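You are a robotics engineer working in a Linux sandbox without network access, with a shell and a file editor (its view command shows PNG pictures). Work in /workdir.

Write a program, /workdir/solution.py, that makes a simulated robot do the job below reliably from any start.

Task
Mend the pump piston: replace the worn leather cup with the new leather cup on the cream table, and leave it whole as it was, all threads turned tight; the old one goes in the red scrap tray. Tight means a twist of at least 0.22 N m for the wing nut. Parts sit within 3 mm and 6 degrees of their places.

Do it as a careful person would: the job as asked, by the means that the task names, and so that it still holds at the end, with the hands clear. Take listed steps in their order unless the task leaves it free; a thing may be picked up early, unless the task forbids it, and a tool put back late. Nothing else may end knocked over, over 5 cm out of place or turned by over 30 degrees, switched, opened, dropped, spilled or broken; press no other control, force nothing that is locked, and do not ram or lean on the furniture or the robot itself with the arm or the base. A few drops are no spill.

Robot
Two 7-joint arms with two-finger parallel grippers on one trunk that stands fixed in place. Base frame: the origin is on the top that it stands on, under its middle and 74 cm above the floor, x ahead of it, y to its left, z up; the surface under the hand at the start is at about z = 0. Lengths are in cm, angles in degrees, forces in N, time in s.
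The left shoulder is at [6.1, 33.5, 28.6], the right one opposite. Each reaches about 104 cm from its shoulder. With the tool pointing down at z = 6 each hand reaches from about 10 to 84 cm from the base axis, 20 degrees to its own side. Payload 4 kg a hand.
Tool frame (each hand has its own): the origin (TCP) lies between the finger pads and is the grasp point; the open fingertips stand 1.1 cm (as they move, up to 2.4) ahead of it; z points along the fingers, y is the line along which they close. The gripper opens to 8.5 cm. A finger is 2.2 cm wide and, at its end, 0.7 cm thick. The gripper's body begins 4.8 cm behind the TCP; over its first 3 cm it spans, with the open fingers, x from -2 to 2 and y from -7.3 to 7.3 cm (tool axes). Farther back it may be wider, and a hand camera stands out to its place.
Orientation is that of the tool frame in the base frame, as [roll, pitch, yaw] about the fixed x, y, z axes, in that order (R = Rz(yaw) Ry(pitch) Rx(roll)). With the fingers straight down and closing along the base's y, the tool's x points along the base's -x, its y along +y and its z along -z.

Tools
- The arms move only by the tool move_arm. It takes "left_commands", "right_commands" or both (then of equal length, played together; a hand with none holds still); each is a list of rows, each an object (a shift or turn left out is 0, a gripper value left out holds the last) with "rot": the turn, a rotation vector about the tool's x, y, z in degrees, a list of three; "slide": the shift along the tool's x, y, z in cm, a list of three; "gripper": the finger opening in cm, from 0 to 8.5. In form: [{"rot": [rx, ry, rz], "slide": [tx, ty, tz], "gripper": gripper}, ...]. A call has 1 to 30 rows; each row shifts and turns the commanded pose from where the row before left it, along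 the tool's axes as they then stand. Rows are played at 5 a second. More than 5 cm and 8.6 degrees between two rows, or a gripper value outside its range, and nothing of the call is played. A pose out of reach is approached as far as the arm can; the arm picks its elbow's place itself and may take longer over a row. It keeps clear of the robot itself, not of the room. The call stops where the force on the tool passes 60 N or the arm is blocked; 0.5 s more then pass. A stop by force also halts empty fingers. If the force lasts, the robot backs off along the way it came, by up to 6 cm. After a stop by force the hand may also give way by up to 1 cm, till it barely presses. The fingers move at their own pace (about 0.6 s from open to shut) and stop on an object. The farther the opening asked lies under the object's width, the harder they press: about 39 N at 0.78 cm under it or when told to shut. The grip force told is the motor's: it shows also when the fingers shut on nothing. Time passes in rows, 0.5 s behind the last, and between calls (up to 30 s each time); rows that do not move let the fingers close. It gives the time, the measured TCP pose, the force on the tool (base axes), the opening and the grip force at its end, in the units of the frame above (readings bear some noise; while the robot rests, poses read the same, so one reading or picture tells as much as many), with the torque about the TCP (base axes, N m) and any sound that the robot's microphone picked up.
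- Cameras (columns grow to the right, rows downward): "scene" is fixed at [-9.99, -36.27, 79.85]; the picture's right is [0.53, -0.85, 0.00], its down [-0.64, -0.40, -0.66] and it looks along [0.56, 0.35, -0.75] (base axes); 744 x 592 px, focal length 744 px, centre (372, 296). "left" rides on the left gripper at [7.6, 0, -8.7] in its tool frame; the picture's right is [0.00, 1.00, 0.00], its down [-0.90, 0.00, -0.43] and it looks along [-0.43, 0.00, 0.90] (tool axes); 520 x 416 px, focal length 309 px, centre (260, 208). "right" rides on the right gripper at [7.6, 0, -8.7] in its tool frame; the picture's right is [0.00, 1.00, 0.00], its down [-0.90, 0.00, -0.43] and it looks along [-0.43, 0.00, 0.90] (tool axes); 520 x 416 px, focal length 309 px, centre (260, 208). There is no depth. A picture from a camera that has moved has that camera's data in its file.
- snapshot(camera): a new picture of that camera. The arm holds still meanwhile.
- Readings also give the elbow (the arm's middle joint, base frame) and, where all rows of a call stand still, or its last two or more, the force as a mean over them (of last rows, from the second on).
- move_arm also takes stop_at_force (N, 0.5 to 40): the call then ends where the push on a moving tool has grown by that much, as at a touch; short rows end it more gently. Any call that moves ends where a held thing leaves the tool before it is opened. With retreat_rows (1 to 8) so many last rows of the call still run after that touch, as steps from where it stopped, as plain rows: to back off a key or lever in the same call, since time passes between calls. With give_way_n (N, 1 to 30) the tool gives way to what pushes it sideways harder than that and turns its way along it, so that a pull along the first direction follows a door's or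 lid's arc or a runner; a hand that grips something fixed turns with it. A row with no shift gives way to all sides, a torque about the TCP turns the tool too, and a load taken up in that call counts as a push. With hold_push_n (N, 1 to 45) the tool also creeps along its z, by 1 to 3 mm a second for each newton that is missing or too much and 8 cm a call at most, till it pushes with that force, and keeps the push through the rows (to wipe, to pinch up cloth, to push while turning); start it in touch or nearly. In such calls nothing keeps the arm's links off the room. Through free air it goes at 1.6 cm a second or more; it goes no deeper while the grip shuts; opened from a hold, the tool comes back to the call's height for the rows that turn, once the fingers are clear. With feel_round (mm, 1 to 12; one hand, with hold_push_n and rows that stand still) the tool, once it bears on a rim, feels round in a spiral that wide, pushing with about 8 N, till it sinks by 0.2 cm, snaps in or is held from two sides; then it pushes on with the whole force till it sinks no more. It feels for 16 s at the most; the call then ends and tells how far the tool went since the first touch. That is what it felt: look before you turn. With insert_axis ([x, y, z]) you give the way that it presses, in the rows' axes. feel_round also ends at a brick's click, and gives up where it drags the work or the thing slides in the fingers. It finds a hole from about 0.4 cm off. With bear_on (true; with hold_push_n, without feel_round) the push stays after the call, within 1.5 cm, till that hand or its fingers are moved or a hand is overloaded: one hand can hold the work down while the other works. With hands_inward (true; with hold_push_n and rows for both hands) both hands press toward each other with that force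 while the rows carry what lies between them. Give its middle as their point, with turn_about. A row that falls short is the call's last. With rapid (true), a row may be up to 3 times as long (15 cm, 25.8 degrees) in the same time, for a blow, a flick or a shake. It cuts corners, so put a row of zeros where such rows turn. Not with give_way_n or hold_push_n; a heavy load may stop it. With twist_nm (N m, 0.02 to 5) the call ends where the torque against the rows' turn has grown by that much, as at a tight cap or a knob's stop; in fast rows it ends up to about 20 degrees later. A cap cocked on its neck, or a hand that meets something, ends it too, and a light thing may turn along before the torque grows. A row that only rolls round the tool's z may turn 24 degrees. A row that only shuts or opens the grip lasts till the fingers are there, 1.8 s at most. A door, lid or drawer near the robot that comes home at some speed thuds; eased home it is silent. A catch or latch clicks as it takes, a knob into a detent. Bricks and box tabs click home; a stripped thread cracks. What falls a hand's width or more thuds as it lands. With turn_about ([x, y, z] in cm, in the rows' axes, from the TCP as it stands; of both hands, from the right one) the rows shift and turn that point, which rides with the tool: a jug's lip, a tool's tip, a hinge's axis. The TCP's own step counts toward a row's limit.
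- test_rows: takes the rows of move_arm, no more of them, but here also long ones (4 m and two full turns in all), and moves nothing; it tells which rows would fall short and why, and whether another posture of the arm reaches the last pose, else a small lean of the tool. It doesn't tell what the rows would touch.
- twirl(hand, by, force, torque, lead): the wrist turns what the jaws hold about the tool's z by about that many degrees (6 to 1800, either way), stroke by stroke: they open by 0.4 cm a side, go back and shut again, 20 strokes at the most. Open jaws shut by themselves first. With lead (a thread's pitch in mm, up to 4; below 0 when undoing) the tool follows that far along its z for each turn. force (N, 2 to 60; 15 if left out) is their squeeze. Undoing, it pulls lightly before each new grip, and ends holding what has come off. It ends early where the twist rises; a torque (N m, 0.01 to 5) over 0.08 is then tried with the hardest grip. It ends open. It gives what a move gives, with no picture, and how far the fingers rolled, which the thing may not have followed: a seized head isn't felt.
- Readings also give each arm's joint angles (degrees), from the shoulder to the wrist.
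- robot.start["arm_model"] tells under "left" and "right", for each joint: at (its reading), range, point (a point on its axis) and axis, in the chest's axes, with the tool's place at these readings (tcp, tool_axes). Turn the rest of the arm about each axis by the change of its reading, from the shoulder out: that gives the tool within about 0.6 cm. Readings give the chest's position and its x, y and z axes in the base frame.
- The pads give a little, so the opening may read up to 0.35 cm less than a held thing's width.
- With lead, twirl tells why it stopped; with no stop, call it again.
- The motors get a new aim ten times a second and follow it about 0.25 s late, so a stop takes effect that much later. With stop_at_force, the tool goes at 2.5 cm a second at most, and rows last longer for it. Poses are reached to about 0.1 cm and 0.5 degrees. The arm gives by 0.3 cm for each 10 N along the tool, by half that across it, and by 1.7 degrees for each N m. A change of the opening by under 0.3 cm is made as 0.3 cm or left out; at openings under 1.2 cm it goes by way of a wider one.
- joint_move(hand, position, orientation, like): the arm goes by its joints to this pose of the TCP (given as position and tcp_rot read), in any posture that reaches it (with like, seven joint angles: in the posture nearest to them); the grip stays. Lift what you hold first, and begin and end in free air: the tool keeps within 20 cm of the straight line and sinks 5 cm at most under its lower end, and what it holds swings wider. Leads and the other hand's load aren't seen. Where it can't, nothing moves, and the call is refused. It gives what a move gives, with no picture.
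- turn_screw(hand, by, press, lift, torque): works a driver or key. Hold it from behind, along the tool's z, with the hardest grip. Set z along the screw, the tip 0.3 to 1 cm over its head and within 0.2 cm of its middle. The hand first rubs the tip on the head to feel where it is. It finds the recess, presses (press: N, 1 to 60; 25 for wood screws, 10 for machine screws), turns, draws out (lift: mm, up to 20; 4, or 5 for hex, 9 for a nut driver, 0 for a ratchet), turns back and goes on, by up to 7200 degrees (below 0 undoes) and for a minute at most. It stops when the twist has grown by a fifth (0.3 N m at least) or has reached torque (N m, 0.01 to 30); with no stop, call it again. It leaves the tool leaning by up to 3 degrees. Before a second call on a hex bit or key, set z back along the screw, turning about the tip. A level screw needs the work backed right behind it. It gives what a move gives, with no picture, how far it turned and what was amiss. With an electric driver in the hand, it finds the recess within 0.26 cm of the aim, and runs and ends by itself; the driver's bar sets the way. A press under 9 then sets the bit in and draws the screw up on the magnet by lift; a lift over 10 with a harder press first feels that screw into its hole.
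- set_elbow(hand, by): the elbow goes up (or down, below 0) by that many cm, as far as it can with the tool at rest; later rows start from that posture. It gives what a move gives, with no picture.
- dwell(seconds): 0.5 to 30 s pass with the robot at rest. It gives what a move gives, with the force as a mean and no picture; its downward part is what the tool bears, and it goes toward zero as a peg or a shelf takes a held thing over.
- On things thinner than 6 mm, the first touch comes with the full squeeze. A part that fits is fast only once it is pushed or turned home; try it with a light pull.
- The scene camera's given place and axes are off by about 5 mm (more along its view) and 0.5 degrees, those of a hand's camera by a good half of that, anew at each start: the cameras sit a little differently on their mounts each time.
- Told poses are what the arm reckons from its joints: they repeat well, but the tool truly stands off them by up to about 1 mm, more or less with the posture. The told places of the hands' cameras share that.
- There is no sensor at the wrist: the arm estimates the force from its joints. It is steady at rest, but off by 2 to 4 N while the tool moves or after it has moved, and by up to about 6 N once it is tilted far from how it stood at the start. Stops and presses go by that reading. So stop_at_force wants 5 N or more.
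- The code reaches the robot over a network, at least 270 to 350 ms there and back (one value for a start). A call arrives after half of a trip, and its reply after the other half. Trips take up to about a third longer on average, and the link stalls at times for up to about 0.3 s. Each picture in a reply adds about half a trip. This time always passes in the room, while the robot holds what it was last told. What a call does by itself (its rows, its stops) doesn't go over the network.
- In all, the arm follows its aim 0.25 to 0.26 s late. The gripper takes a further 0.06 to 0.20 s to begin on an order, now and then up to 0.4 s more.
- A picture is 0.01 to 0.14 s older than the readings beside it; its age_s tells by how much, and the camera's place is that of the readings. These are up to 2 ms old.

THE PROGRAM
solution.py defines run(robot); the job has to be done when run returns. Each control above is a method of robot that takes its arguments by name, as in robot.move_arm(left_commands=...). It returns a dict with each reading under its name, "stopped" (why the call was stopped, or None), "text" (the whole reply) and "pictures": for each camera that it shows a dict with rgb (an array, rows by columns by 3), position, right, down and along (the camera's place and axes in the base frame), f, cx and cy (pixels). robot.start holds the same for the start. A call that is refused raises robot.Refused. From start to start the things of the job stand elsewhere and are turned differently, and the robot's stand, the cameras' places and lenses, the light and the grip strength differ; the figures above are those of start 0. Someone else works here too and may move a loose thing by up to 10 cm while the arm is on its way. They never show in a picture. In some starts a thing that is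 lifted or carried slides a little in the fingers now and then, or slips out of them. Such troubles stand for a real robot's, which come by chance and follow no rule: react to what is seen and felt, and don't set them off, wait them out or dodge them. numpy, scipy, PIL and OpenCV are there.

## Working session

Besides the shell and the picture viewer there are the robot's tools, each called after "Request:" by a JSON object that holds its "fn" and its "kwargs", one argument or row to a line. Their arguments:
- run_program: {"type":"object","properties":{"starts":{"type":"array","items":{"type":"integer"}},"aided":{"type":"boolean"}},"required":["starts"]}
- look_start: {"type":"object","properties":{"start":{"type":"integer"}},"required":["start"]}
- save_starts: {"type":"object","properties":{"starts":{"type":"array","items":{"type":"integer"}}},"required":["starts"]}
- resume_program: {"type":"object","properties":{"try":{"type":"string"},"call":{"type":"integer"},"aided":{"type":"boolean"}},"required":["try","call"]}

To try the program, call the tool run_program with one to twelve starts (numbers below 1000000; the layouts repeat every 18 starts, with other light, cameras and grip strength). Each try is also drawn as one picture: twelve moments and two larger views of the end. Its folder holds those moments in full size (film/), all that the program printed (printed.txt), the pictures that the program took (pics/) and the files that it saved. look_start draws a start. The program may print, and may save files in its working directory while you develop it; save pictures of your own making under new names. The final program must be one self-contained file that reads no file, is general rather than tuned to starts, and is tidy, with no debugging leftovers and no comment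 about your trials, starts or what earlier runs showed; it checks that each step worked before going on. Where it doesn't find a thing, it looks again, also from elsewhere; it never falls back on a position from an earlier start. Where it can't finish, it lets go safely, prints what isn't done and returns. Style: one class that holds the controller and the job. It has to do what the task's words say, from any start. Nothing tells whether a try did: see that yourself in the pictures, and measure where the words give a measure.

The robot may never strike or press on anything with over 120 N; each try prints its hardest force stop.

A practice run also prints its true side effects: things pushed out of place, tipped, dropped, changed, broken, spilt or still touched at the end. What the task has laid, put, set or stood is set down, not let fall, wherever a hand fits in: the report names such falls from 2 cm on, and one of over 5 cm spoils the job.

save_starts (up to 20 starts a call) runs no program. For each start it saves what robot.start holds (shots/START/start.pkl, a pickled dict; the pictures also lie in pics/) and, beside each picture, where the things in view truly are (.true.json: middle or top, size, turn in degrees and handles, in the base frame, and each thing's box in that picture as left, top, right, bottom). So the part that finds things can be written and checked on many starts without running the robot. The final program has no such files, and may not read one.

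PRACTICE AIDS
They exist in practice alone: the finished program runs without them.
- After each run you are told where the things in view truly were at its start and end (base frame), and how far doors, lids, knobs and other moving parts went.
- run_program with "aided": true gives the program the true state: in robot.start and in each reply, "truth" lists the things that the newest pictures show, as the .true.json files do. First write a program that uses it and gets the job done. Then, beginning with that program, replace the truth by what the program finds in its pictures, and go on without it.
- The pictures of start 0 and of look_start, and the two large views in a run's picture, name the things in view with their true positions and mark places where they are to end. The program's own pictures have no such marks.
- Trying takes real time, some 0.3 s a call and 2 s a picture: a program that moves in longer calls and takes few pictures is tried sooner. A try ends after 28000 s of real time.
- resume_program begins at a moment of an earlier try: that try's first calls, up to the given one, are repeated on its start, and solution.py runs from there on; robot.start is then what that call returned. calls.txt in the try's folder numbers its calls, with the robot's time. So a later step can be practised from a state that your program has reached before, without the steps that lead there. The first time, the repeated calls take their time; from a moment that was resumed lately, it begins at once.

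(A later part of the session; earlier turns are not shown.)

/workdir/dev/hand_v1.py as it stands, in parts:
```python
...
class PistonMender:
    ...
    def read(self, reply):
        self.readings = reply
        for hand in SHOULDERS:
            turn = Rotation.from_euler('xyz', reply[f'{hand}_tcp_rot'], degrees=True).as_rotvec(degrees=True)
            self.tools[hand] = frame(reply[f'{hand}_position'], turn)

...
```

```bash
cd /workdir && python dev/rep.py 021 | cut -c1-220; grep -n -B14 -A22 "!! something is in the way under" runs/021_start12/log.txt | grep -v -e identify -e coloured | sed -e 's/ el \[[^]]*\]//' -e 's/  */ /g' | cut -c1-150;  grep -n -B9 -A1 "!! the " runs/021_start14/log.txt | grep -v -e identify -e coloured | sed -e 's/ el \[[^]]*\]//' -e 's/  */ /g' | cut -c1-170
```

```text
== 021_start12
  rod 27.31,-22.24,0.00 <0.17,-0.05,0.40 y-0 t0.2>/0.50 9.56/0.48 7.32/0.62 6.54/0.61 6.54/0.60 7.10/0.58 9.58/0.42
  grip 0.55/-0.06 0.54/-0.04 0.61/-0.05 0.62/-0.04 0.62/-0.03 0.50/-0.05 0.58/-0.05 0.62/-0.05 0.58/-0.05 0.62/-0.02 0.59/-0.05 0.51/-0.06 0.52/-0.04
  pulls 0.0 0.0 0.0 0.0 0.01 0.0 0.0 0.0 0.0 0.0 0.2 0.0  tight |idle0.23 0.62 0.48 0.44 0.58 0.51 0.36 0.52 0.46 0.48 0.43 |idle0.23 0.69 0.15  feel 3
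    #155 ['right hand out of reach, approached as far as the arm can: row 1 (row 1: joint 4 at its end (1 is at the shoul']
    #157 ['right hand out of reach, approached as far as the arm can: row 1 (row 1: joint 4 at its end (1 is at the shoul']
    #158 ['right hand out of reach, approached as far as the arm can: row 4 (row 4: joint 4 at its end (1 is at the shoul']
    #159 ['right hand out of reach, approached as far as the arm can: row 4 (row 4: joint 4 at its end (1 is at the shoul']
    #160 ['right hand out of reach, approached as far as the arm can: row 4 (row 4: joint 4 at its end (1 is at the shoul']
    #160 !! something is in the way under the follower
    #207 ['right hand out of reach, approached as far as the arm can: row 5 (row 5: joint 3, 6 at its end (1 is at the sh']
    #208 ['right hand out of reach, approached as far as the arm can: row 4 (row 4: joint 3, 6 at its end (1 is at the sh']
== 021_start13
  rod 28.49,4.93,0.00 <0.04,-0.22,0.47 y-0 t0.3>/0.50 9.61/0.48 7.31/0.66 6.77/0.62 6.84/0.63 7.17/0.61 9.59/0.43
  grip 0.48/-0.13 0.50/-0.12 0.67/-0.12 0.64/-0.13 0.62/-0.11 0.64/-0.10 0.71/-0.12 0.68/-0.12 0.63/-0.11 0.65/-0.11 0.53/-0.11 0.49/-0.11
  pulls 0.0 0.0 0.0 0.0 0.0 0.0 0.0 0.0 0.0 0.0 0.25 0.0  tight |idle0.02 0.29 0.31 0.37 0.57 0.09  feel 3
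== 021_start14
  rod 44.92,-1.52,0.00 <0.07,0.05,0.18 y0 t0.2>/0.51 9.63/0.51 7.27/0.69 6.75/0.63 6.84/0.69 7.20/0.62 9.60/0.52
  grip 0.58/0.00 0.58/-0.00 0.70/0.01 0.70/0.00 0.53/0.01 0.59/0.01 0.69/-0.01 0.64/-0.01 0.62/0.01 0.65/0.00 0.56/0.00 0.55/0.01 0.57/0.00
  pulls 0.0 0.0 0.0 0.0 -0.01 0.0 0.0 0.01 0.0 0.01 0.13 0.0  tight |idle-0.04 0.22 0.14 0.09 0.09 0.16 0.13 0.09 |idle-0.02 0.49 0.06  feel 2
    #183 ['right hand out of reach, approached as far as the arm can: row 5 (row 5: joint 4 at its end (1 is at the shoul']
    #230 ['stopped in row 4 (right hand): the held thing left the tool; the commanded pose is now the measured one']
    #230 !! the follower is not between the fingers
    #279 ['heard: thud', 'stopped in row 4 (right hand): the held thing left the tool; the commanded pose is now the measured one']
    #280 !! the wing nut is not between the fingers
== 021_start17
  rod 30.80,-25.74,0.00 <-0.01,-0.01,-0.59 y0 t0.2>/0.51 9.58/0.53 7.27/0.66 6.66/0.60 6.65/0.60 7.29/0.63 9.56/0.55
  grip 0.53/0.06 0.45/0.08 0.63/0.08 0.65/0.08 0.56/0.08 0.60/0.09 0.57/0.08 0.69/0.07 0.62/0.08 0.62/0.09 0.60/0.08 0.49/0.08 0.50/0.09
  pulls 0.0 0.0 0.0 0.01 0.0 0.0 0.0 0.0 0.0 0.0 0.15 0.01  tight |idle0.08 0.35 0.57 0.07  feel 4
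252- #153 test short: row 8, 9, 10, 11, 12 (row 8: the arm would meet the robot's body; short by 0.4 cm and 5.0 degrees; no
253- = choose way<20.18,-35.06,3.81 y178 t179.6> g3.9 w0.0 s0
254- #154 r5 329.9 [20.06, -35.09, 16.56] y178 l1 F [0.9, 0.2, 0.1] Mz 0.11 g 2.32 40.3 j7 21.3 
255- #155 r10 331.0 [20.04, -35.06, 16.4] y178 l1 F [1.1, 0.5, 1.0] Mz 0.13 g 2.32 40.5 j7 25.6 stop_at_force=12 ['right hand out of reach, approached
256- > measure_grip
257- T brass follower [19.9, -35.1, 13.4] y -77.0 t 1
258- #156 snap right
259- = fit (<20.03,-35.08,12.24 y-30 t0.6>,0.62,<0.00,0.00,0.00 y-0 t0.0>) in tool <-0.12,-0.04,4.16 y-152 t179.4>
260- = measure_grip -> True
261- > set_down <20.00,-35.00,0.00 y-30 t0.0>
262- #157 r25 333.3 [20.04, -35.07, 16.26] y178 l1 F [-1.1, 0.9, 0.3] Mz 0.12 g 2.32 40.8 j7 28.4 stop_at_force=10 ['right hand out of reach, approach
263- #158 r30 335.1 [20.19, -35.05, 15.94] y178 l1 F [-1.4, -1.1, 0.6] Mz 0.11 g 2.32 40.7 j7 55.0 stop_at_force=6 ['right hand out of reach, approach
264- #159 r30 336.7 [20.4, -35.11, 15.66] y178 l1 F [-1.1, -0.3, -0.6] Mz 0.07 g 2.32 40.9 j7 53.1 stop_at_force=6 ['right hand out of reach, approach
265- #160 r26 338.4 [20.53, -35.11, 15.44] y178 l2 F [-0.2, -0.1, 0.1] Mz 0.05 g 2.32 40.8 j7 49.5 stop_at_force=6 ['right hand out of reach, approach
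266: !! something is in the way under the follower
267-> let_go
268- #161 r4 340.0 [20.56, -35.13, 16.49] y178 l2 F [-0.4, 1.3, -0.3] Mz 0.1 g 2.32 40.8 j7 49.7 stop_at_force=15 
269- > lay [42.0, -25.0, 0.0]
270- = choose way<42.06,-25.07,4.16 y163 t179.4> g3.9 w0.0 s0
271- #163 r5 342.2 [27.26, -22.28, 16.45] y178 l2 F [0.8, -0.2, -0.7] Mz 0.07 g 2.32 40.6 j7 31.5 
272- #164 r4 343.9 [36.77, -24.04, 16.46] y163 l0 F [0.3, 0.4, 1.5] Mz 0.11 g 2.32 41.5 j7 24.6 
273- #165 r3 345.4 [42.06, -25.05, 16.57] y163 l1 F [0.3, -0.3, 0.9] Mz 0.16 g 2.32 41.2 j7 24.5 
274- #166 r10 349.8 [42.01, -25.12, 8.16] y163 l1 F [-0.4, -1.4, -0.5] Mz 0.24 g 2.32 40.4 j7 32.6 stop_at_force=12 
275- > measure_grip
276- T brass follower [41.9, -25.2, 5.1] y -92.0 t 0
277- #167 snap right
278- = fit (<42.06,-25.11,3.88 y-45 t2.2>,0.62,<0.00,0.00,0.00 y-0 t0.0>) in tool <-0.17,-0.03,4.29 y-152 t178.6>
279- = measure_grip -> True
280- > set_down <42.00,-25.00,0.00 y-45 t0.0>
281- #168 r8 353.1 [42.05, -25.06, 4.94] y163 l2 F [1.0, -0.8, 0.1] Mz 0.13 g 2.32 40.9 j7 34.3 stop_at_force=10 
282- #169 r10 355.5 [42.17, -25.09, 4.33] y163 l2 F [-0.1, 0.9, 1.0] Mz 0.12 g 2.32 40.1 j7 35.4 stop_at_force=6 ['stopped in row 8 (right hand): the 
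283- #170 r1 356.7 [42.19, -25.08, 4.35] y163 l2 F [0.0, 0.9, 2.1] Mz 0.13 g 3.97 0.2 j7 35.4 
284- #171 r3 358.2 [42.18, -25.08, 11.01] y163 l2 F [-0.8, -0.2, 1.0] Mz -0.01 g 3.97 0.0 j7 29.2 
285- T brass follower [41.9, -25.2, 1.2] y -92.0 t 0
286- #172 snap right
287- > find view follower
431- #227 r9 451.8 [29.93, 9.06, 3.79] y-120 l0 F [-1.9, -2.6, 0.1] Mz 0.14 g 6.2 0.2 j7 -24.9 stop_at_force=8 
432- #228 snap right
433- > find view follower
436- = find -> <29.92,8.98,-0.00 y-0 t0.0>
437- > grip follower <29.94,9.00,-0.00 y-0 t0.0>
438- #229 r1 454.7 [29.94, 9.07, 3.83] y-120 l0 F [-1.9, -2.4, 0.2] Mz 0.13 g 2.31 43.6 j7 -24.9 
439- #230 r4 456.4 [29.94, 9.0, 6.3] y-120 l0 F [-0.2, -2.1, -1.7] Mz -0.03 g 0.0 35.2 j7 -23.6 ['stopped in row 4 (right hand): the held thing left the tool; the command
440: !! the follower is not between the fingers
441-> let_go
--
551- > measure_grip
552- T wing nut [46.0, -17.0, 3.5] y 30.0 t 0
553- #278 snap right
554- = fit (<45.88,-17.01,2.42 y30 t1.8>,0.56,<0.00,0.00,0.00 y-0 t0.0>) in tool <-0.06,0.00,2.73 y180 t178.2>
555- = measure_grip -> True
556- > screw_on
557- > aim_at_rod 90
558- #279 r4 540.3 [46.12, -16.95, 16.54] y-150 l0 F [-1.1, -1.9, 0.4] Mz -0.11 g 0.0 34.9 j7 -4.2 ['heard: thud', 'stopped in row 4 (right hand): the held thing left the
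559- #280 r3 541.7 [46.12, -16.95, 16.53] y-150 l0 F [-1.1, -1.9, 0.4] Mz -0.1 g 0.0 35.7 j7 -4.2 
560: !! the wing nut is not between the fingers
561-> let_go
```

```bash
cd /workdir && awk '/#[0-9]+ /{match($0,/#[0-9]+/); n=substr($0,RSTART+1,RLENGTH-1)+0} n>=196 && n<=224' runs/021_start12/log.txt | grep -e "#[0-9]* r" -e test -e choose | sed -e 's/  */ /g' -e 's/ F \[[^]]*\] Mz [^ ]*//' | cut -c1-150; for r in runs/021_start*; do python - $r <<'E'
import re,sys,numpy as np
E=np.array([eval(m) for m in re.findall(r' r\d+ .* el (\[[^]]*\])',open(sys.argv[1]+'/log.txt').read())]); print(E.min(0),E.max(0))
E
done
```

```text
 #196 r1 406.5 [49.92, -37.45, 2.72] y-167 l0 g 7.07 0.1 j7 72.1 el [37, -15, 52] 
 #197 r4 408.1 [49.86, -37.42, 11.02] y-167 l0 g 7.07 0.0 j7 66.0 el [33, -15, 56] 
 #199 r6 410.9 [49.87, -37.36, 31.07] y-167 l0 g 7.07 0.1 j7 53.3 el [26, -17, 62] 
 #200 r6 413.0 [49.99, -37.28, 30.96] y175 l15 g 7.07 0.0 j7 41.3 el [19, -15, 64] 
 #202 r2 415.6 [50.01, -37.43, 30.96] y175 l15 g 7.07 0.1 j7 41.0 el [19, -15, 64] 
 #204 r1 417.4 [50.0, -37.42, 30.96] y175 l15 g 7.56 0.2 j7 41.0 el [19, -15, 64] 
 = choose way<13.15,5.62,2.27 y-135 t138.0> g7.6 w3.5 s110
 #206 r16 422.0 [22.16, 14.81, 30.97] y-135 l0 g 7.56 0.0 j7 9.9 el [-3, -3, 57] 
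 #207 r7 425.0 [22.18, 14.51, 30.79] y-135 l26 g 7.56 0.2 j7 -19.2 el [17, -4, 57] ['right hand out of reach, approached as far as the arm can: row 5 
 #208 r5 426.7 [22.06, 14.56, 18.82] y-135 l39 g 7.56 0.0 j7 -17.0 el [21, 1, 48] ['right hand out of reach, approached as far as the arm can: row 4 (
 = choose way<13.38,5.57,2.27 y-135 t138.0> g7.6 w3.5 s110
 #211 r17 435.3 [15.52, 7.97, 6.12] y-135 l42 g 7.56 0.2 j7 -0.4 el [13, 4, 48] stop_at_force=12 
 = choose way<12.63,4.91,2.24 y-120 t180.0> g7.6 w0.0 s0
 #214 r4 438.1 [15.66, 7.97, 16.58] y-135 l42 g 7.56 0.0 j7 -3.6 el [12, 1, 53] 
 #215 r7 440.4 [15.63, 8.0, 16.57] y-135 l0 g 7.56 0.0 j7 -7.2 el [0, -13, 65] 
 #216 r4 442.0 [16.69, -2.52, 16.4] y-120 l0 g 7.56 0.1 j7 10.9 el [2, -21, 69] 
 #217 r4 443.6 [12.59, 4.97, 16.47] y-120 l0 g 7.56 0.1 j7 1.8 el [0, -16, 67] 
 #218 r12 449.0 [12.66, 4.94, 5.68] y-120 l0 g 7.56 0.1 j7 12.0 el [1, -9, 63] stop_at_force=12 
 = choose way<12.77,5.06,2.24 y-120 t180.0> g7.6 w0.0 s0
 #221 r8 452.8 [12.63, 5.05, 2.23] y-120 l0 g 7.56 0.0 j7 14.7 el [2, -6, 61] stop_at_force=8 
 #223 r1 455.5 [12.67, 5.07, 2.33] y-120 l0 g 5.16 12.6 j7 14.7 el [2, -6, 61] 
 #224 r4 457.1 [12.69, 5.07, 4.75] y-120 l0 g 5.16 11.5 j7 12.7 el [2, -8, 62] 
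[ -7 -39  48] [37  4 71]
[ -2 -42  53] [31 -3 71]
[ 10 -32  44] [ 43 -11  70]
[-10 -43  58] [35 -8 71]
```

```bash
cd /workdir && wc -l dev/*.py dev/*.sh && cat dev/build.sh && cat dev/sight.py
```

```text
   215 dev/aided.py
    63 dev/base.py
    18 dev/cases.py
    14 dev/data.py
    62 dev/debug.py
    18 dev/dims.py
    23 dev/dv.py
     5 dev/ed.py
    42 dev/fit2.py
    54 dev/fitdims.py
   158 dev/geo.py
   726 dev/hand.py
   581 dev/hand_v1.py
   669 dev/hand_v2.py
    25 dev/rep.py
    11 dev/resume.py
    16 dev/sheet.py
   427 dev/sight.py
   382 dev/sight_v1.py
   412 dev/sight_v2.py
    15 dev/toss.py
    24 dev/tv.py
    26 dev/vis.py
     6 dev/build.sh
     3 dev/lg.sh
  3995 total
#!/bin/bash
# build.sh [debug [extra.py]]
cd /workdir
cat dev/sight.py dev/hand.py > solution.py
if [ "$1" = debug ]; then cat dev/debug.py $2 >> solution.py; fi
python -c "import ast;ast.parse(open('solution.py').read())" && wc -l solution.py
"""Mend the pump piston: swap its worn leather cup for the new one.

The right hand does the work. Things are found by their colour and then placed exactly by laying the edges of
their shapes on the edges in the pictures. Lengths are in cm, angles in degrees, poses are 4x4 matrices.
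"""
from contextlib import suppress
from itertools import chain, product
from types import SimpleNamespace

import cv2
import numpy as np
from numpy.linalg import inv, norm
from scipy.ndimage import distance_transform_edt, gaussian_filter, map_coordinates, maximum_filter
from scipy.optimize import minimize
from scipy.spatial import cKDTree
from scipy.spatial.transform import Rotation


# Geometry

def wrap(angle, period=360.0):
    return (angle + period / 2) % period - period / 2


def unit(vector):
    return vector / (norm(vector, axis=-1, keepdims=True) + 1e-12)


def frame(place=(0, 0, 0), turn=(0, 0, 0)):
    """A pose from a place and a rotation vector."""
    pose = np.eye(4)
    pose[:3, :3] = cv2.Rodrigues(np.radians(np.array(turn, float)))[0]
    pose[:3, 3] = place
    return pose


def apply(pose, points):
    return np.asarray(points) @ pose[:3, :3].T + pose[:3, 3]


def about(pivot, move):
    """A move that is given in the pivot's frame, as a move in the base frame."""
    return pivot @ move @ inv(pivot)


def turn_of(pose):
    return Rotation.from_matrix(pose[:3, :3]).as_rotvec(degrees=True)


def tilt_of(pose):
    return np.degrees(np.arccos(np.clip(pose[2, 2], -1, 1)))


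def is_upright(pose):
    return pose[2, 2] > 0.95


def is_level(pose):
    return abs(pose[2, 2]) > 0.95


def lifted(pose, by):
    return frame((0, 0, by)) @ pose


def at_height(pose, z):
    return lifted(pose, z - pose[2, 3])


def yaw_of(pose):
    return np.degrees(np.arctan2(-pose[0, 1], pose[1, 1]))


# Shapes: their edges (points with directions), their round walls and tests for what lies within them

SPACING = 0.25


def within(polygon):
    """A quick test of whether points of a plane lie well within a polygon."""
    polygon, cell = np.array(polygon, float), 0.02
    low = polygon.min(0) - 5 * cell
    mask = np.zeros((np.ptp(polygon, axis=0)[::-1] / cell + 11).astype(int), np.uint8)
    cv2.fillPoly(mask, [np.round((polygon - low) / cell).astype(np.int32)], 1)
    mask = cv2.erode(mask, np.ones((5, 5), np.uint8)).astype(bool)
    return lambda a, b: mask[np.clip(((b - low[1]) / cell).astype(int), 0, mask.shape[0] - 1),
                             np.clip(((a - low[0]) / cell).astype(int), 0, mask.shape[1] - 1)]


def line(start, end):
    way = np.subtract(end, start)
    count = max(1, round(norm(way) / SPACING))
    return np.hstack([start + np.outer((np.arange(count) + 0.5) / count, way), np.tile(unit(way), (count, 1))])


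def circle(radius, z):
    angle = np.linspace(0, 2 * np.pi, round(2 * np.pi * radius / SPACING), endpoint=False)
    c, s = np.cos(angle), np.sin(angle)
    return np.stack([radius * c, radius * s, 0 * c + z, -s, c, 0 * c], 1)


def box(x, y):
    return np.array([(-x, -y), (x, -y), (x, y), (-x, y)]) / 2


def turned(profile):
    """A body of revolution about z, from its (radius, height) profile."""
    inside = within(profile)
    return SimpleNamespace(edges=np.vstack([circle(r, z) for r, z in profile if r > 0]),
                           walls=[(a, b) for a, b in zip(profile, profile[1:]) if b[1] > a[1]],
                           solids=[lambda p: inside(np.hypot(p[..., 0], p[..., 1]), p[..., 2])])


def slab(polygon, low, high, axes=(0, 1, 2)):
    """A polygon in the first two of the axes, drawn out along the third."""
    inside = within(polygon)
    rims = [np.array([(a, b, c) for a, b in polygon])[:, np.argsort(axes)] for c in (low, high)]
    return SimpleNamespace(edges=np.vstack([line(a, b) for rim in rims for a, b in zip(rim, np.roll(rim, 1, 0))]),
                           walls=[],
                           solids=[lambda p: inside(p[..., axes[0]], p[..., axes[1]])
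                                   & (p[..., axes[2]] > low + 0.04) & (p[..., axes[2]] < high - 0.04)])


def raised(shape, z):
    return SimpleNamespace(edges=shape.edges + (0, 0, z, 0, 0, 0),
                           walls=[np.add(wall, (0, z)) for wall in shape.walls],
                           solids=[lambda p, solid=solid: solid(p - (0, 0, z)) for solid in shape.solids])


def joined(*shapes):
    return SimpleNamespace(edges=np.vstack([shape.edges for shape in shapes]),
                           walls=[wall for shape in shapes for wall in shape.walls],
                           solids=[solid for shape in shapes for solid in shape.solids])


CUP_SHAPE = turned([(0.67, 0), (2.67, 0), (2.8, 1.6), (2.5, 1.6), (2.4, 0.38), (0.67, 0.38)])
FOLLOWER_SHAPE = turned([(0.65, 0), (2.19, 0), (2.19, 0.35), (1.19, 0.35), (1.19, 2.38), (0.65, 2.38)])
HUB = turned([(0.64, 0), (1.04, 0), (1.04, 1.07), (0.64, 1.07)])
WING = np.array([(0.85, 0.25), (2.31, 0.68), (2.6, 1.5), (2.29, 2.03), (1.64, 2.02), (0.85, 1.3)])
NUT_SHAPE = joined(HUB, *(slab(WING * (side, 1), -0.25, 0.25, (0, 2, 1)) for side in (1, -1)))
HEXAGON = 0.7 * np.array([(np.sin(a), np.cos(a)) for a in np.arange(6) * np.pi / 3])
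PLATE_TOP, ROD_TOP, TRAY_FLOOR = 1.0, 10.6, 0.4
BARE_PISTON = joined(slab(box(11.65, 8.05), 0, PLATE_TOP),
                     *(slab(HEXAGON + bolt, PLATE_TOP, 1.12) for bolt in box(9.48, 5.85)),
                     raised(CUP_SHAPE, 4.2), turned([(0, 4.6), (2.24, 4.6), (2.24, 6.8), (0, 6.8)]),
                     turned([(0, 6.8), (0.52, 6.8), (0.52, ROD_TOP), (0, ROD_TOP)]))
WHOLE_PISTON = joined(BARE_PISTON, raised(CUP_SHAPE, 6.8), raised(FOLLOWER_SHAPE, 7.2), raised(HUB, 9.6))
PISTON_BULK = joined(slab(box(11.65, 8.05), 0, PLATE_TOP),
                     turned([(0, 1), *((2.8, z) for z in np.linspace(1, 8.4, 9)), (1.2, 9), (1.2, 11), (0, 11)]))
TRAY_SHAPE = joined(slab(box(14, 11), 2.35, 2.4), slab(box(13.4, 10.4), 0, 0.05))


# Colours, from a picture's tint: red and blue against green and the lightness, all relative to the table,
# and the local contrast

def is_table(red, blue, light, detail):
    return (red > -0.08) & (red < 0.16) & (blue > -0.16) & (blue < 0.06) & (light > -0.7)


def is_green(red, blue, light, detail):
    return (red < -0.14) & (light < -0.3)


def is_red(red, blue, light, detail):
    return (red > 0.6) & (blue > -0.15)


def is_tan(red, blue, light, detail):
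    return (red > 0.2) & (red < 0.75) & (blue < -0.05) & (red + blue > -0.22)


def is_black(red, blue, light, detail):
    return (abs(red) < 0.25) & (light < -0.7)


def is_brass(red, blue, light, detail):
    return (blue < -0.25) & (red + blue < -0.12)


def is_steel(red, blue, light, detail):
    return (abs(red) < 0.16) & (blue > 0.03 + light / 6) & (detail > 0.25)


# The things of the job. rests are the ways a thing can lie, as (tilt, spin about its own axis); standing, it looks
# the same after each period of turning. share is the least part of it that shows its colour. seat is the height of
# its foot on the piston. The jaws come at it open by wide and shut to squeeze, with their tips so high over its foot.

def thing(name, shape, colour, radius, middle, period=0, rests=((0, 0),), share=0.5, bulk=None, **handling):
    return SimpleNamespace(name=name, shape=shape, colour=colour, radius=radius, middle=np.array([0, 0, middle]),
                           period=period, share=share, bulk=bulk or shape, **handling,
                           rests=[frame(turn=(tilt, 0, 0)) @ frame(turn=(0, 0, spin)) for tilt, spin in rests])


CUP = dict(radius=2.8, middle=0.9, rests=((0, 0), (180, 0)), seat=6.8, wide=7.6, squeeze=4.8, tips=0.18)
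PISTON = thing('piston', WHOLE_PISTON, is_green, 6.5, 1.0, period=180, share=0.3, bulk=PISTON_BULK)
TRAY = thing('scrap tray', TRAY_SHAPE, is_red, 7.0, 1.2, period=180)
NEW_CUP = thing('new cup', CUP_SHAPE, is_tan, **CUP)
WORN_CUP = thing('worn cup', CUP_SHAPE, is_black, **CUP)
FOLLOWER = thing('follower', FOLLOWER_SHAPE, is_brass, 2.2, 0.6, rests=((0, 0), (116, 0), (180, 0)),
                 seat=7.2, wide=5.0, squeeze=0.0, tips=1.37)
NUT = thing('wing nut', NUT_SHAPE, is_steel, 2.6, 1.5, period=180, share=0.4,
            rests=((0, 0), (129, 0), (180, 0), (90, 18), (90, -18)), seat=9.6, wide=4.5, squeeze=0.0, tips=0.24)
THINGS = (PISTON, TRAY, NEW_CUP, WORN_CUP, FOLLOWER, NUT)
THREAD_PITCH = 0.175


def middle_of(item, pose):
    return apply(pose, item.middle)


def shift_of(item, pose, other):
    return norm(middle_of(item, pose) - middle_of(item, other))


def foot_of(item, pose):
    """The height of a thing's lowest point."""
    return apply(pose, item.shape.edges[:, :3])[:, 2].min()


def resting(item, rest, yaw, place):
    """The pose of a thing that lies in the given way, turned by yaw, with its middle over a place on a surface."""
    pose = frame(turn=(0, 0, yaw)) @ rest
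    return frame(np.subtract(place, (*middle_of(item, pose)[:2], foot_of(item, pose)))) @ pose


# Pictures

CELL = 0.5
GRID = np.stack(np.meshgrid(np.arange(-10, 90, CELL), np.arange(-75, 55, CELL), indexing='ij'), -1)
RAY_STEPS = 0.1 * 1.13 ** np.arange(42)
FIT_STEPS = np.array([0.1, 0.1, 0.1, 2, 2, 2, 0.06, 0.06, 0.06, 0.1, 0.1, 0.1])


def fingertips(gap):
    """How far the fingertips stand ahead of the TCP."""
    return np.interp(gap, (0, 2.1, 4, 5.6, 7, 8.5), (2.4, 2.38, 2.25, 2.0, 1.65, 1.1))


def to_pixels(view, local):
    return view.centre + view.f * local[..., :2] / np.maximum(local[..., 2:], 1e-3)


def project(view, points):
    return to_pixels(view, apply(inv(view.pose), points))


def on_level(view, pixel, z):
    ray = view.pose[:3, :3] @ (*(pixel - view.centre) / view.f, 1)
    return view.pose[:3, 3] + ray * (z - view.pose[2, 3]) / min(ray[2], -1e-3)


def on_grid(view, layer, z):
    """A layer of a picture as a map of the level z, with 0 where the picture does not show it."""
    pixels = project(view, np.dstack([GRID, np.full(GRID.shape[:2], z)])).clip(-9, 9999).astype(np.float32)
    return cv2.remap(layer.astype(np.float32) * view.clear, pixels, None, cv2.INTER_LINEAR)


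def on_map(layer, points):
    return map_coordinates(layer, ((points[:, :2] - GRID[0, 0]) / CELL).T, order=1)


def edge_field(rgb, blur):
    """Edge strength (0 to 1, by the local contrast) and doubled edge direction, as two layers."""
    image = cv2.GaussianBlur(np.log(rgb.astype(np.float32) + 20), (0, 0), blur)
    gx, gy = (cv2.Scharr(image, cv2.CV_32F, *order, scale=1 / 32) for order in ((1, 0), (0, 1)))
    field = np.stack([(gx * gx - gy * gy).sum(2), (2 * gx * gy).sum(2)])
    size = np.sqrt(np.hypot(*field))
    local = cv2.GaussianBlur(cv2.dilate(size, np.ones((5, 5), np.uint8)), (0, 0), 1.5)
    return field / ((size + 1e-6) * (local + 0.03 / blur))


def camera_pose(picture):
    return np.vstack([np.column_stack([picture[key] for key in ('right', 'down', 'along', 'position')]), (0, 0, 0, 1)])


def make_view(picture, mount=np.eye(4), tool=None, gap=None):
    """A picture made ready for searching. mount corrects the camera's pose; the tool's fingers are masked out."""
    rgb, pose = picture['rgb'], camera_pose(picture)
    blur = np.clip(0.12 * picture['f'] / pose[2, 3], 1.3, 2.2)
    view = SimpleNamespace(pose=pose @ mount, f=picture['f'], centre=np.array([picture['cx'], picture['cy']]) - 0.5,
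                           clear=np.ones(rgb.shape[:2], np.uint8),
                           fields={'fine': edge_field(rgb, 0.8), 'coarse': edge_field(rgb, blur)})
    if tool is not None:
        inner, tip = gap / 2 - 0.12, fingertips(gap)
        pad = [(inner, tip), (inner + 0.95, tip), (inner + 1.9, tip - 3.2), (inner, tip - 3.8)]
        links = [(inner, tip - 3.2), (inner + 4, tip - 3.4), (8.5, -4), (8.5, -6), (inner, -6)]
        palm = [(-inner, -4.7), (inner, -4.7), (0, -6)]
        for side, (half, corners) in product((1, -1), ((1.15, pad), (1.6, links), (2.0, palm))):
            points = apply(tool, [(x, side * y, z) for x in (half, -half) for y, z in corners])
            cv2.fillConvexPoly(view.clear, cv2.convexHull(np.round(project(view, points)).astype(np.int32)), 0)
    red, green, blue = cv2.split(cv2.GaussianBlur(np.log(cv2.medianBlur(rgb, 3).astype(np.float32) + 8), (0, 0), 0.8))
    tint = np.stack([red - green, blue - green, (red + green + blue) / 3])
    shown = (on_grid(view, view.clear, 0) > 0.99) & (norm(GRID - (35, -10), axis=2) < 35)
    table = np.array([on_grid(view, layer, 0)[shown] if shown.sum() > 50 else layer[view.clear > 0] for layer in tint])
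    table = table[:, table[2] >= np.percentile(table[2], 30)]
    detail = cv2.morphologyEx(tint[2], cv2.MORPH_GRADIENT, np.ones((9, 9), np.uint8))
    view.tint = np.concatenate([tint - np.median(table, axis=1)[:, None, None], [detail]])
    return view


def hidden(points, eye, bodies):
    """Which of the points one of the (shape, pose) bodies hides from the eye."""
    way = points[:, None] + unit(eye - points)[:, None] * RAY_STEPS[:, None]
    covered = np.zeros(len(points), bool)
    for shape, pose in bodies:
        local = apply(inv(pose), way)
        for solid in shape.solids:
            covered |= solid(local).any(1)
    return covered


def strokes(view, edges, pose):
    """Where edges lie in a picture, and their directions there in pixels for each cm."""
    local = inv(view.pose) @ pose
    pixels = to_pixels(view, apply(local, edges[:, :3]))
    return pixels, (to_pixels(view, apply(local, edges[:, :3] + 0.02 * edges[:, 3:])) - pixels) / 0.02


def outline(view, shape, pose, others=()):
    """The edges of a shape that a view shows, with weights. They sum to 1, or less where much of it is covered."""
    eye, edges = view.pose[:3, 3], [shape.edges]
    x, y, z = apply(inv(pose), eye)
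    for (r0, z0), (r1, z1) in shape.walls:
        reach = (r0 + (r1 - r0) * (z - z0) / (z1 - z0)) / (np.hypot(x, y) + 1e-6)
        for side in (1, -1) if abs(reach) < 1 else ():
            angle = np.arctan2(y, x) + side * np.arccos(reach)
            edges.append(line(*((r * np.cos(angle), r * np.sin(angle), h) for r, h in ((r0, z0), (r1, z1)))))
    edges = np.vstack(edges)
    edges = edges[~hidden(apply(pose, edges[:, :3]), eye, [(shape, pose)])]
    pixels, directions = strokes(view, edges, pose)
    lengths = norm(directions, axis=1) + 1e-9
    scale = np.percentile(lengths, 85)
    cells = np.unique(pixels // (SPACING * scale) @ (1, 1e4), return_inverse=True)[1]
    weights = lengths / np.maximum(np.bincount(cells, lengths)[cells], scale)  # edges that coincide count once
    shown = map_coordinates(view.clear, pixels.T[::-1], order=0) > 0
    shown &= ~hidden(apply(pose, edges[:, :3]), eye, others)
    return edges[shown], weights[shown] / max(weights[shown].sum(), 0.7 * weights.sum())


def match(view, field, seen, pose, shifts=np.zeros((1, 2))):
    """How well an outline lies on a picture's edges, for each shift in pixels: about 0.5 for the right thing."""
    edges, weights = seen
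    pixels, directions = strokes(view, edges, pose)
    u, v = unit(directions).T
    normals = np.stack([v * v - u * u, -2 * u * v]) * weights
    where = pixels.T[::-1, None] + shifts.T[::-1, :, None]
    return sum(map_coordinates(layer, where, order=1) @ normal for layer, normal in zip(view.fields[field], normals))


def fit(views, shape, pose, spread, pivot=None, others=(), starts=((0,),)):
    """Move a shape till its edges lie on those of the views.

    spread tells how far it may be off, along and about the pivot's axes; six more values free the camera's mount.
    starts are moves to begin from. Gives the pose, how well it matches, and the correction of the mount.
    """
    pivot = frame(pose[:3, 3]) if pivot is None else pivot
    spread = np.pad(np.array(spread, float), (0, 12 - len(spread)))
    free = spread > 0

    def arrange(steps):
        move = np.zeros(12)
        move[free] = steps * FIT_STEPS[free]
        return about(pivot, frame(move[:3], move[3:6])) @ pose, frame(move[6:9], move[9:])

    def quality(steps, field):
        placed, mount = arrange(steps)
        return np.mean([match(view, field, seen, about(view.pose, inv(mount)) @ placed)
                        for view, seen in zip(views, outlines)])

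    def cost(steps, field):
        return 0.02 * np.sum((steps * FIT_STEPS[free] / spread[free]) ** 2) - 10 * quality(steps, field)

    outlines, results = [outline(view, shape, pose, others) for view in views], []
    for steps in sorted(np.array(starts) / FIT_STEPS[free], key=lambda start: cost(start, 'coarse'))[:4]:
        for field in ('coarse', 'fine'):
            outlines = [outline(view, shape, arrange(steps)[0], others) for view in views]
            steps = minimize(cost, steps, (field,), 'BFGS', options=dict(eps=0.02, gtol=0.02, maxiter=50)).x
        results.append((cost(steps, 'fine'), quality(steps, 'fine'), *arrange(steps)))
    _, score, placed, mount = min(results, key=lambda result: result[0])
    return placed, score, mount


def coloured(view, item, pose, others=()):
    """The share of a thing's patch in the picture that has the thing's colour."""
    edges = outline(view, item.shape, pose, others)[0]
    if len(edges) < 20:
        return 0.0
    hull = cv2.convexHull(project(view, apply(pose, edges[:, :3])).astype(np.int32))
    patch = (cv2.fillConvexPoly(np.zeros_like(view.clear), hull, 1) & view.clear) > 0
    return item.colour(*view.tint[:, patch]).sum() / (patch.sum() + 1)


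def stands_free(view, item, pose):
    """Whether what lies round a thing in the picture is mostly the table, the piston's plate or the tray."""
    hull = cv2.convexHull(project(view, apply(pose, item.shape.edges[:, :3])).clip(-999, 9999).astype(np.int32))
    away = cv2.distanceTransform(cv2.fillConvexPoly(np.ones_like(view.clear), hull, 0), cv2.DIST_L2, 3)
    away *= norm(pose[:3, 3] - view.pose[:3, 3]) / view.f
    tint = view.tint[:, (away > 0.6) & (away < 1.6) & (view.clear > 0)]
    return (is_table(*tint) | is_green(*tint) | is_red(*tint)).sum() > 0.45 * tint.shape[1]


def blobs(view, item, count):
    """Places where the picture has a blob of the thing's colour and size, the clearest first."""
    mask = on_grid(view, item.colour(*view.tint), item.middle[2])
    size = item.radius / CELL
    response = gaussian_filter(mask, 0.5 * size) - gaussian_filter(mask, 1.2 * size)
    peaks = (response == maximum_filter(response, int(1.5 * size))) & (response > 0.04)
    return GRID[peaks][np.argsort(-response[peaks])][:count]


def identify(view, item, place, others=()):
    """The pose in which a thing that rests near a place fits the picture best, and how well."""
    middle, fits = np.add(place, item.middle), []
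    reach = 0.6 * item.radius * view.f / norm(middle - view.pose[:3, 3])
    span = np.arange(-reach, reach, max(2.0, reach / 10))
    shifts = np.array(list(product(span, span)))
    for rest in item.rests:
        period, guesses = item.period if is_level(rest) else 360, []
        for yaw in range(0, period or 1, 6 if is_level(rest) else 10):
            pose = resting(item, rest, yaw, place)
            scores = match(view, 'coarse', outline(view, item.shape, pose, others), pose, shifts)
            guesses += [(scores[best], shifts[best], pose) for best in np.argsort(-scores)[:1 if period else 4]]
        for _, shift, pose in sorted(guesses, key=lambda guess: -guess[0])[:4 if is_upright(rest) else 2]:
            centre = middle_of(item, pose)
            pose = frame(on_level(view, project(view, centre) + shift, centre[2]) - centre) @ pose
            fits.append(fit([view], item.shape, pose, (1, 1, 0, 0, 0, 15 if period else 0), others=others)[:2])
    return max(fits, key=lambda found: found[1])
```

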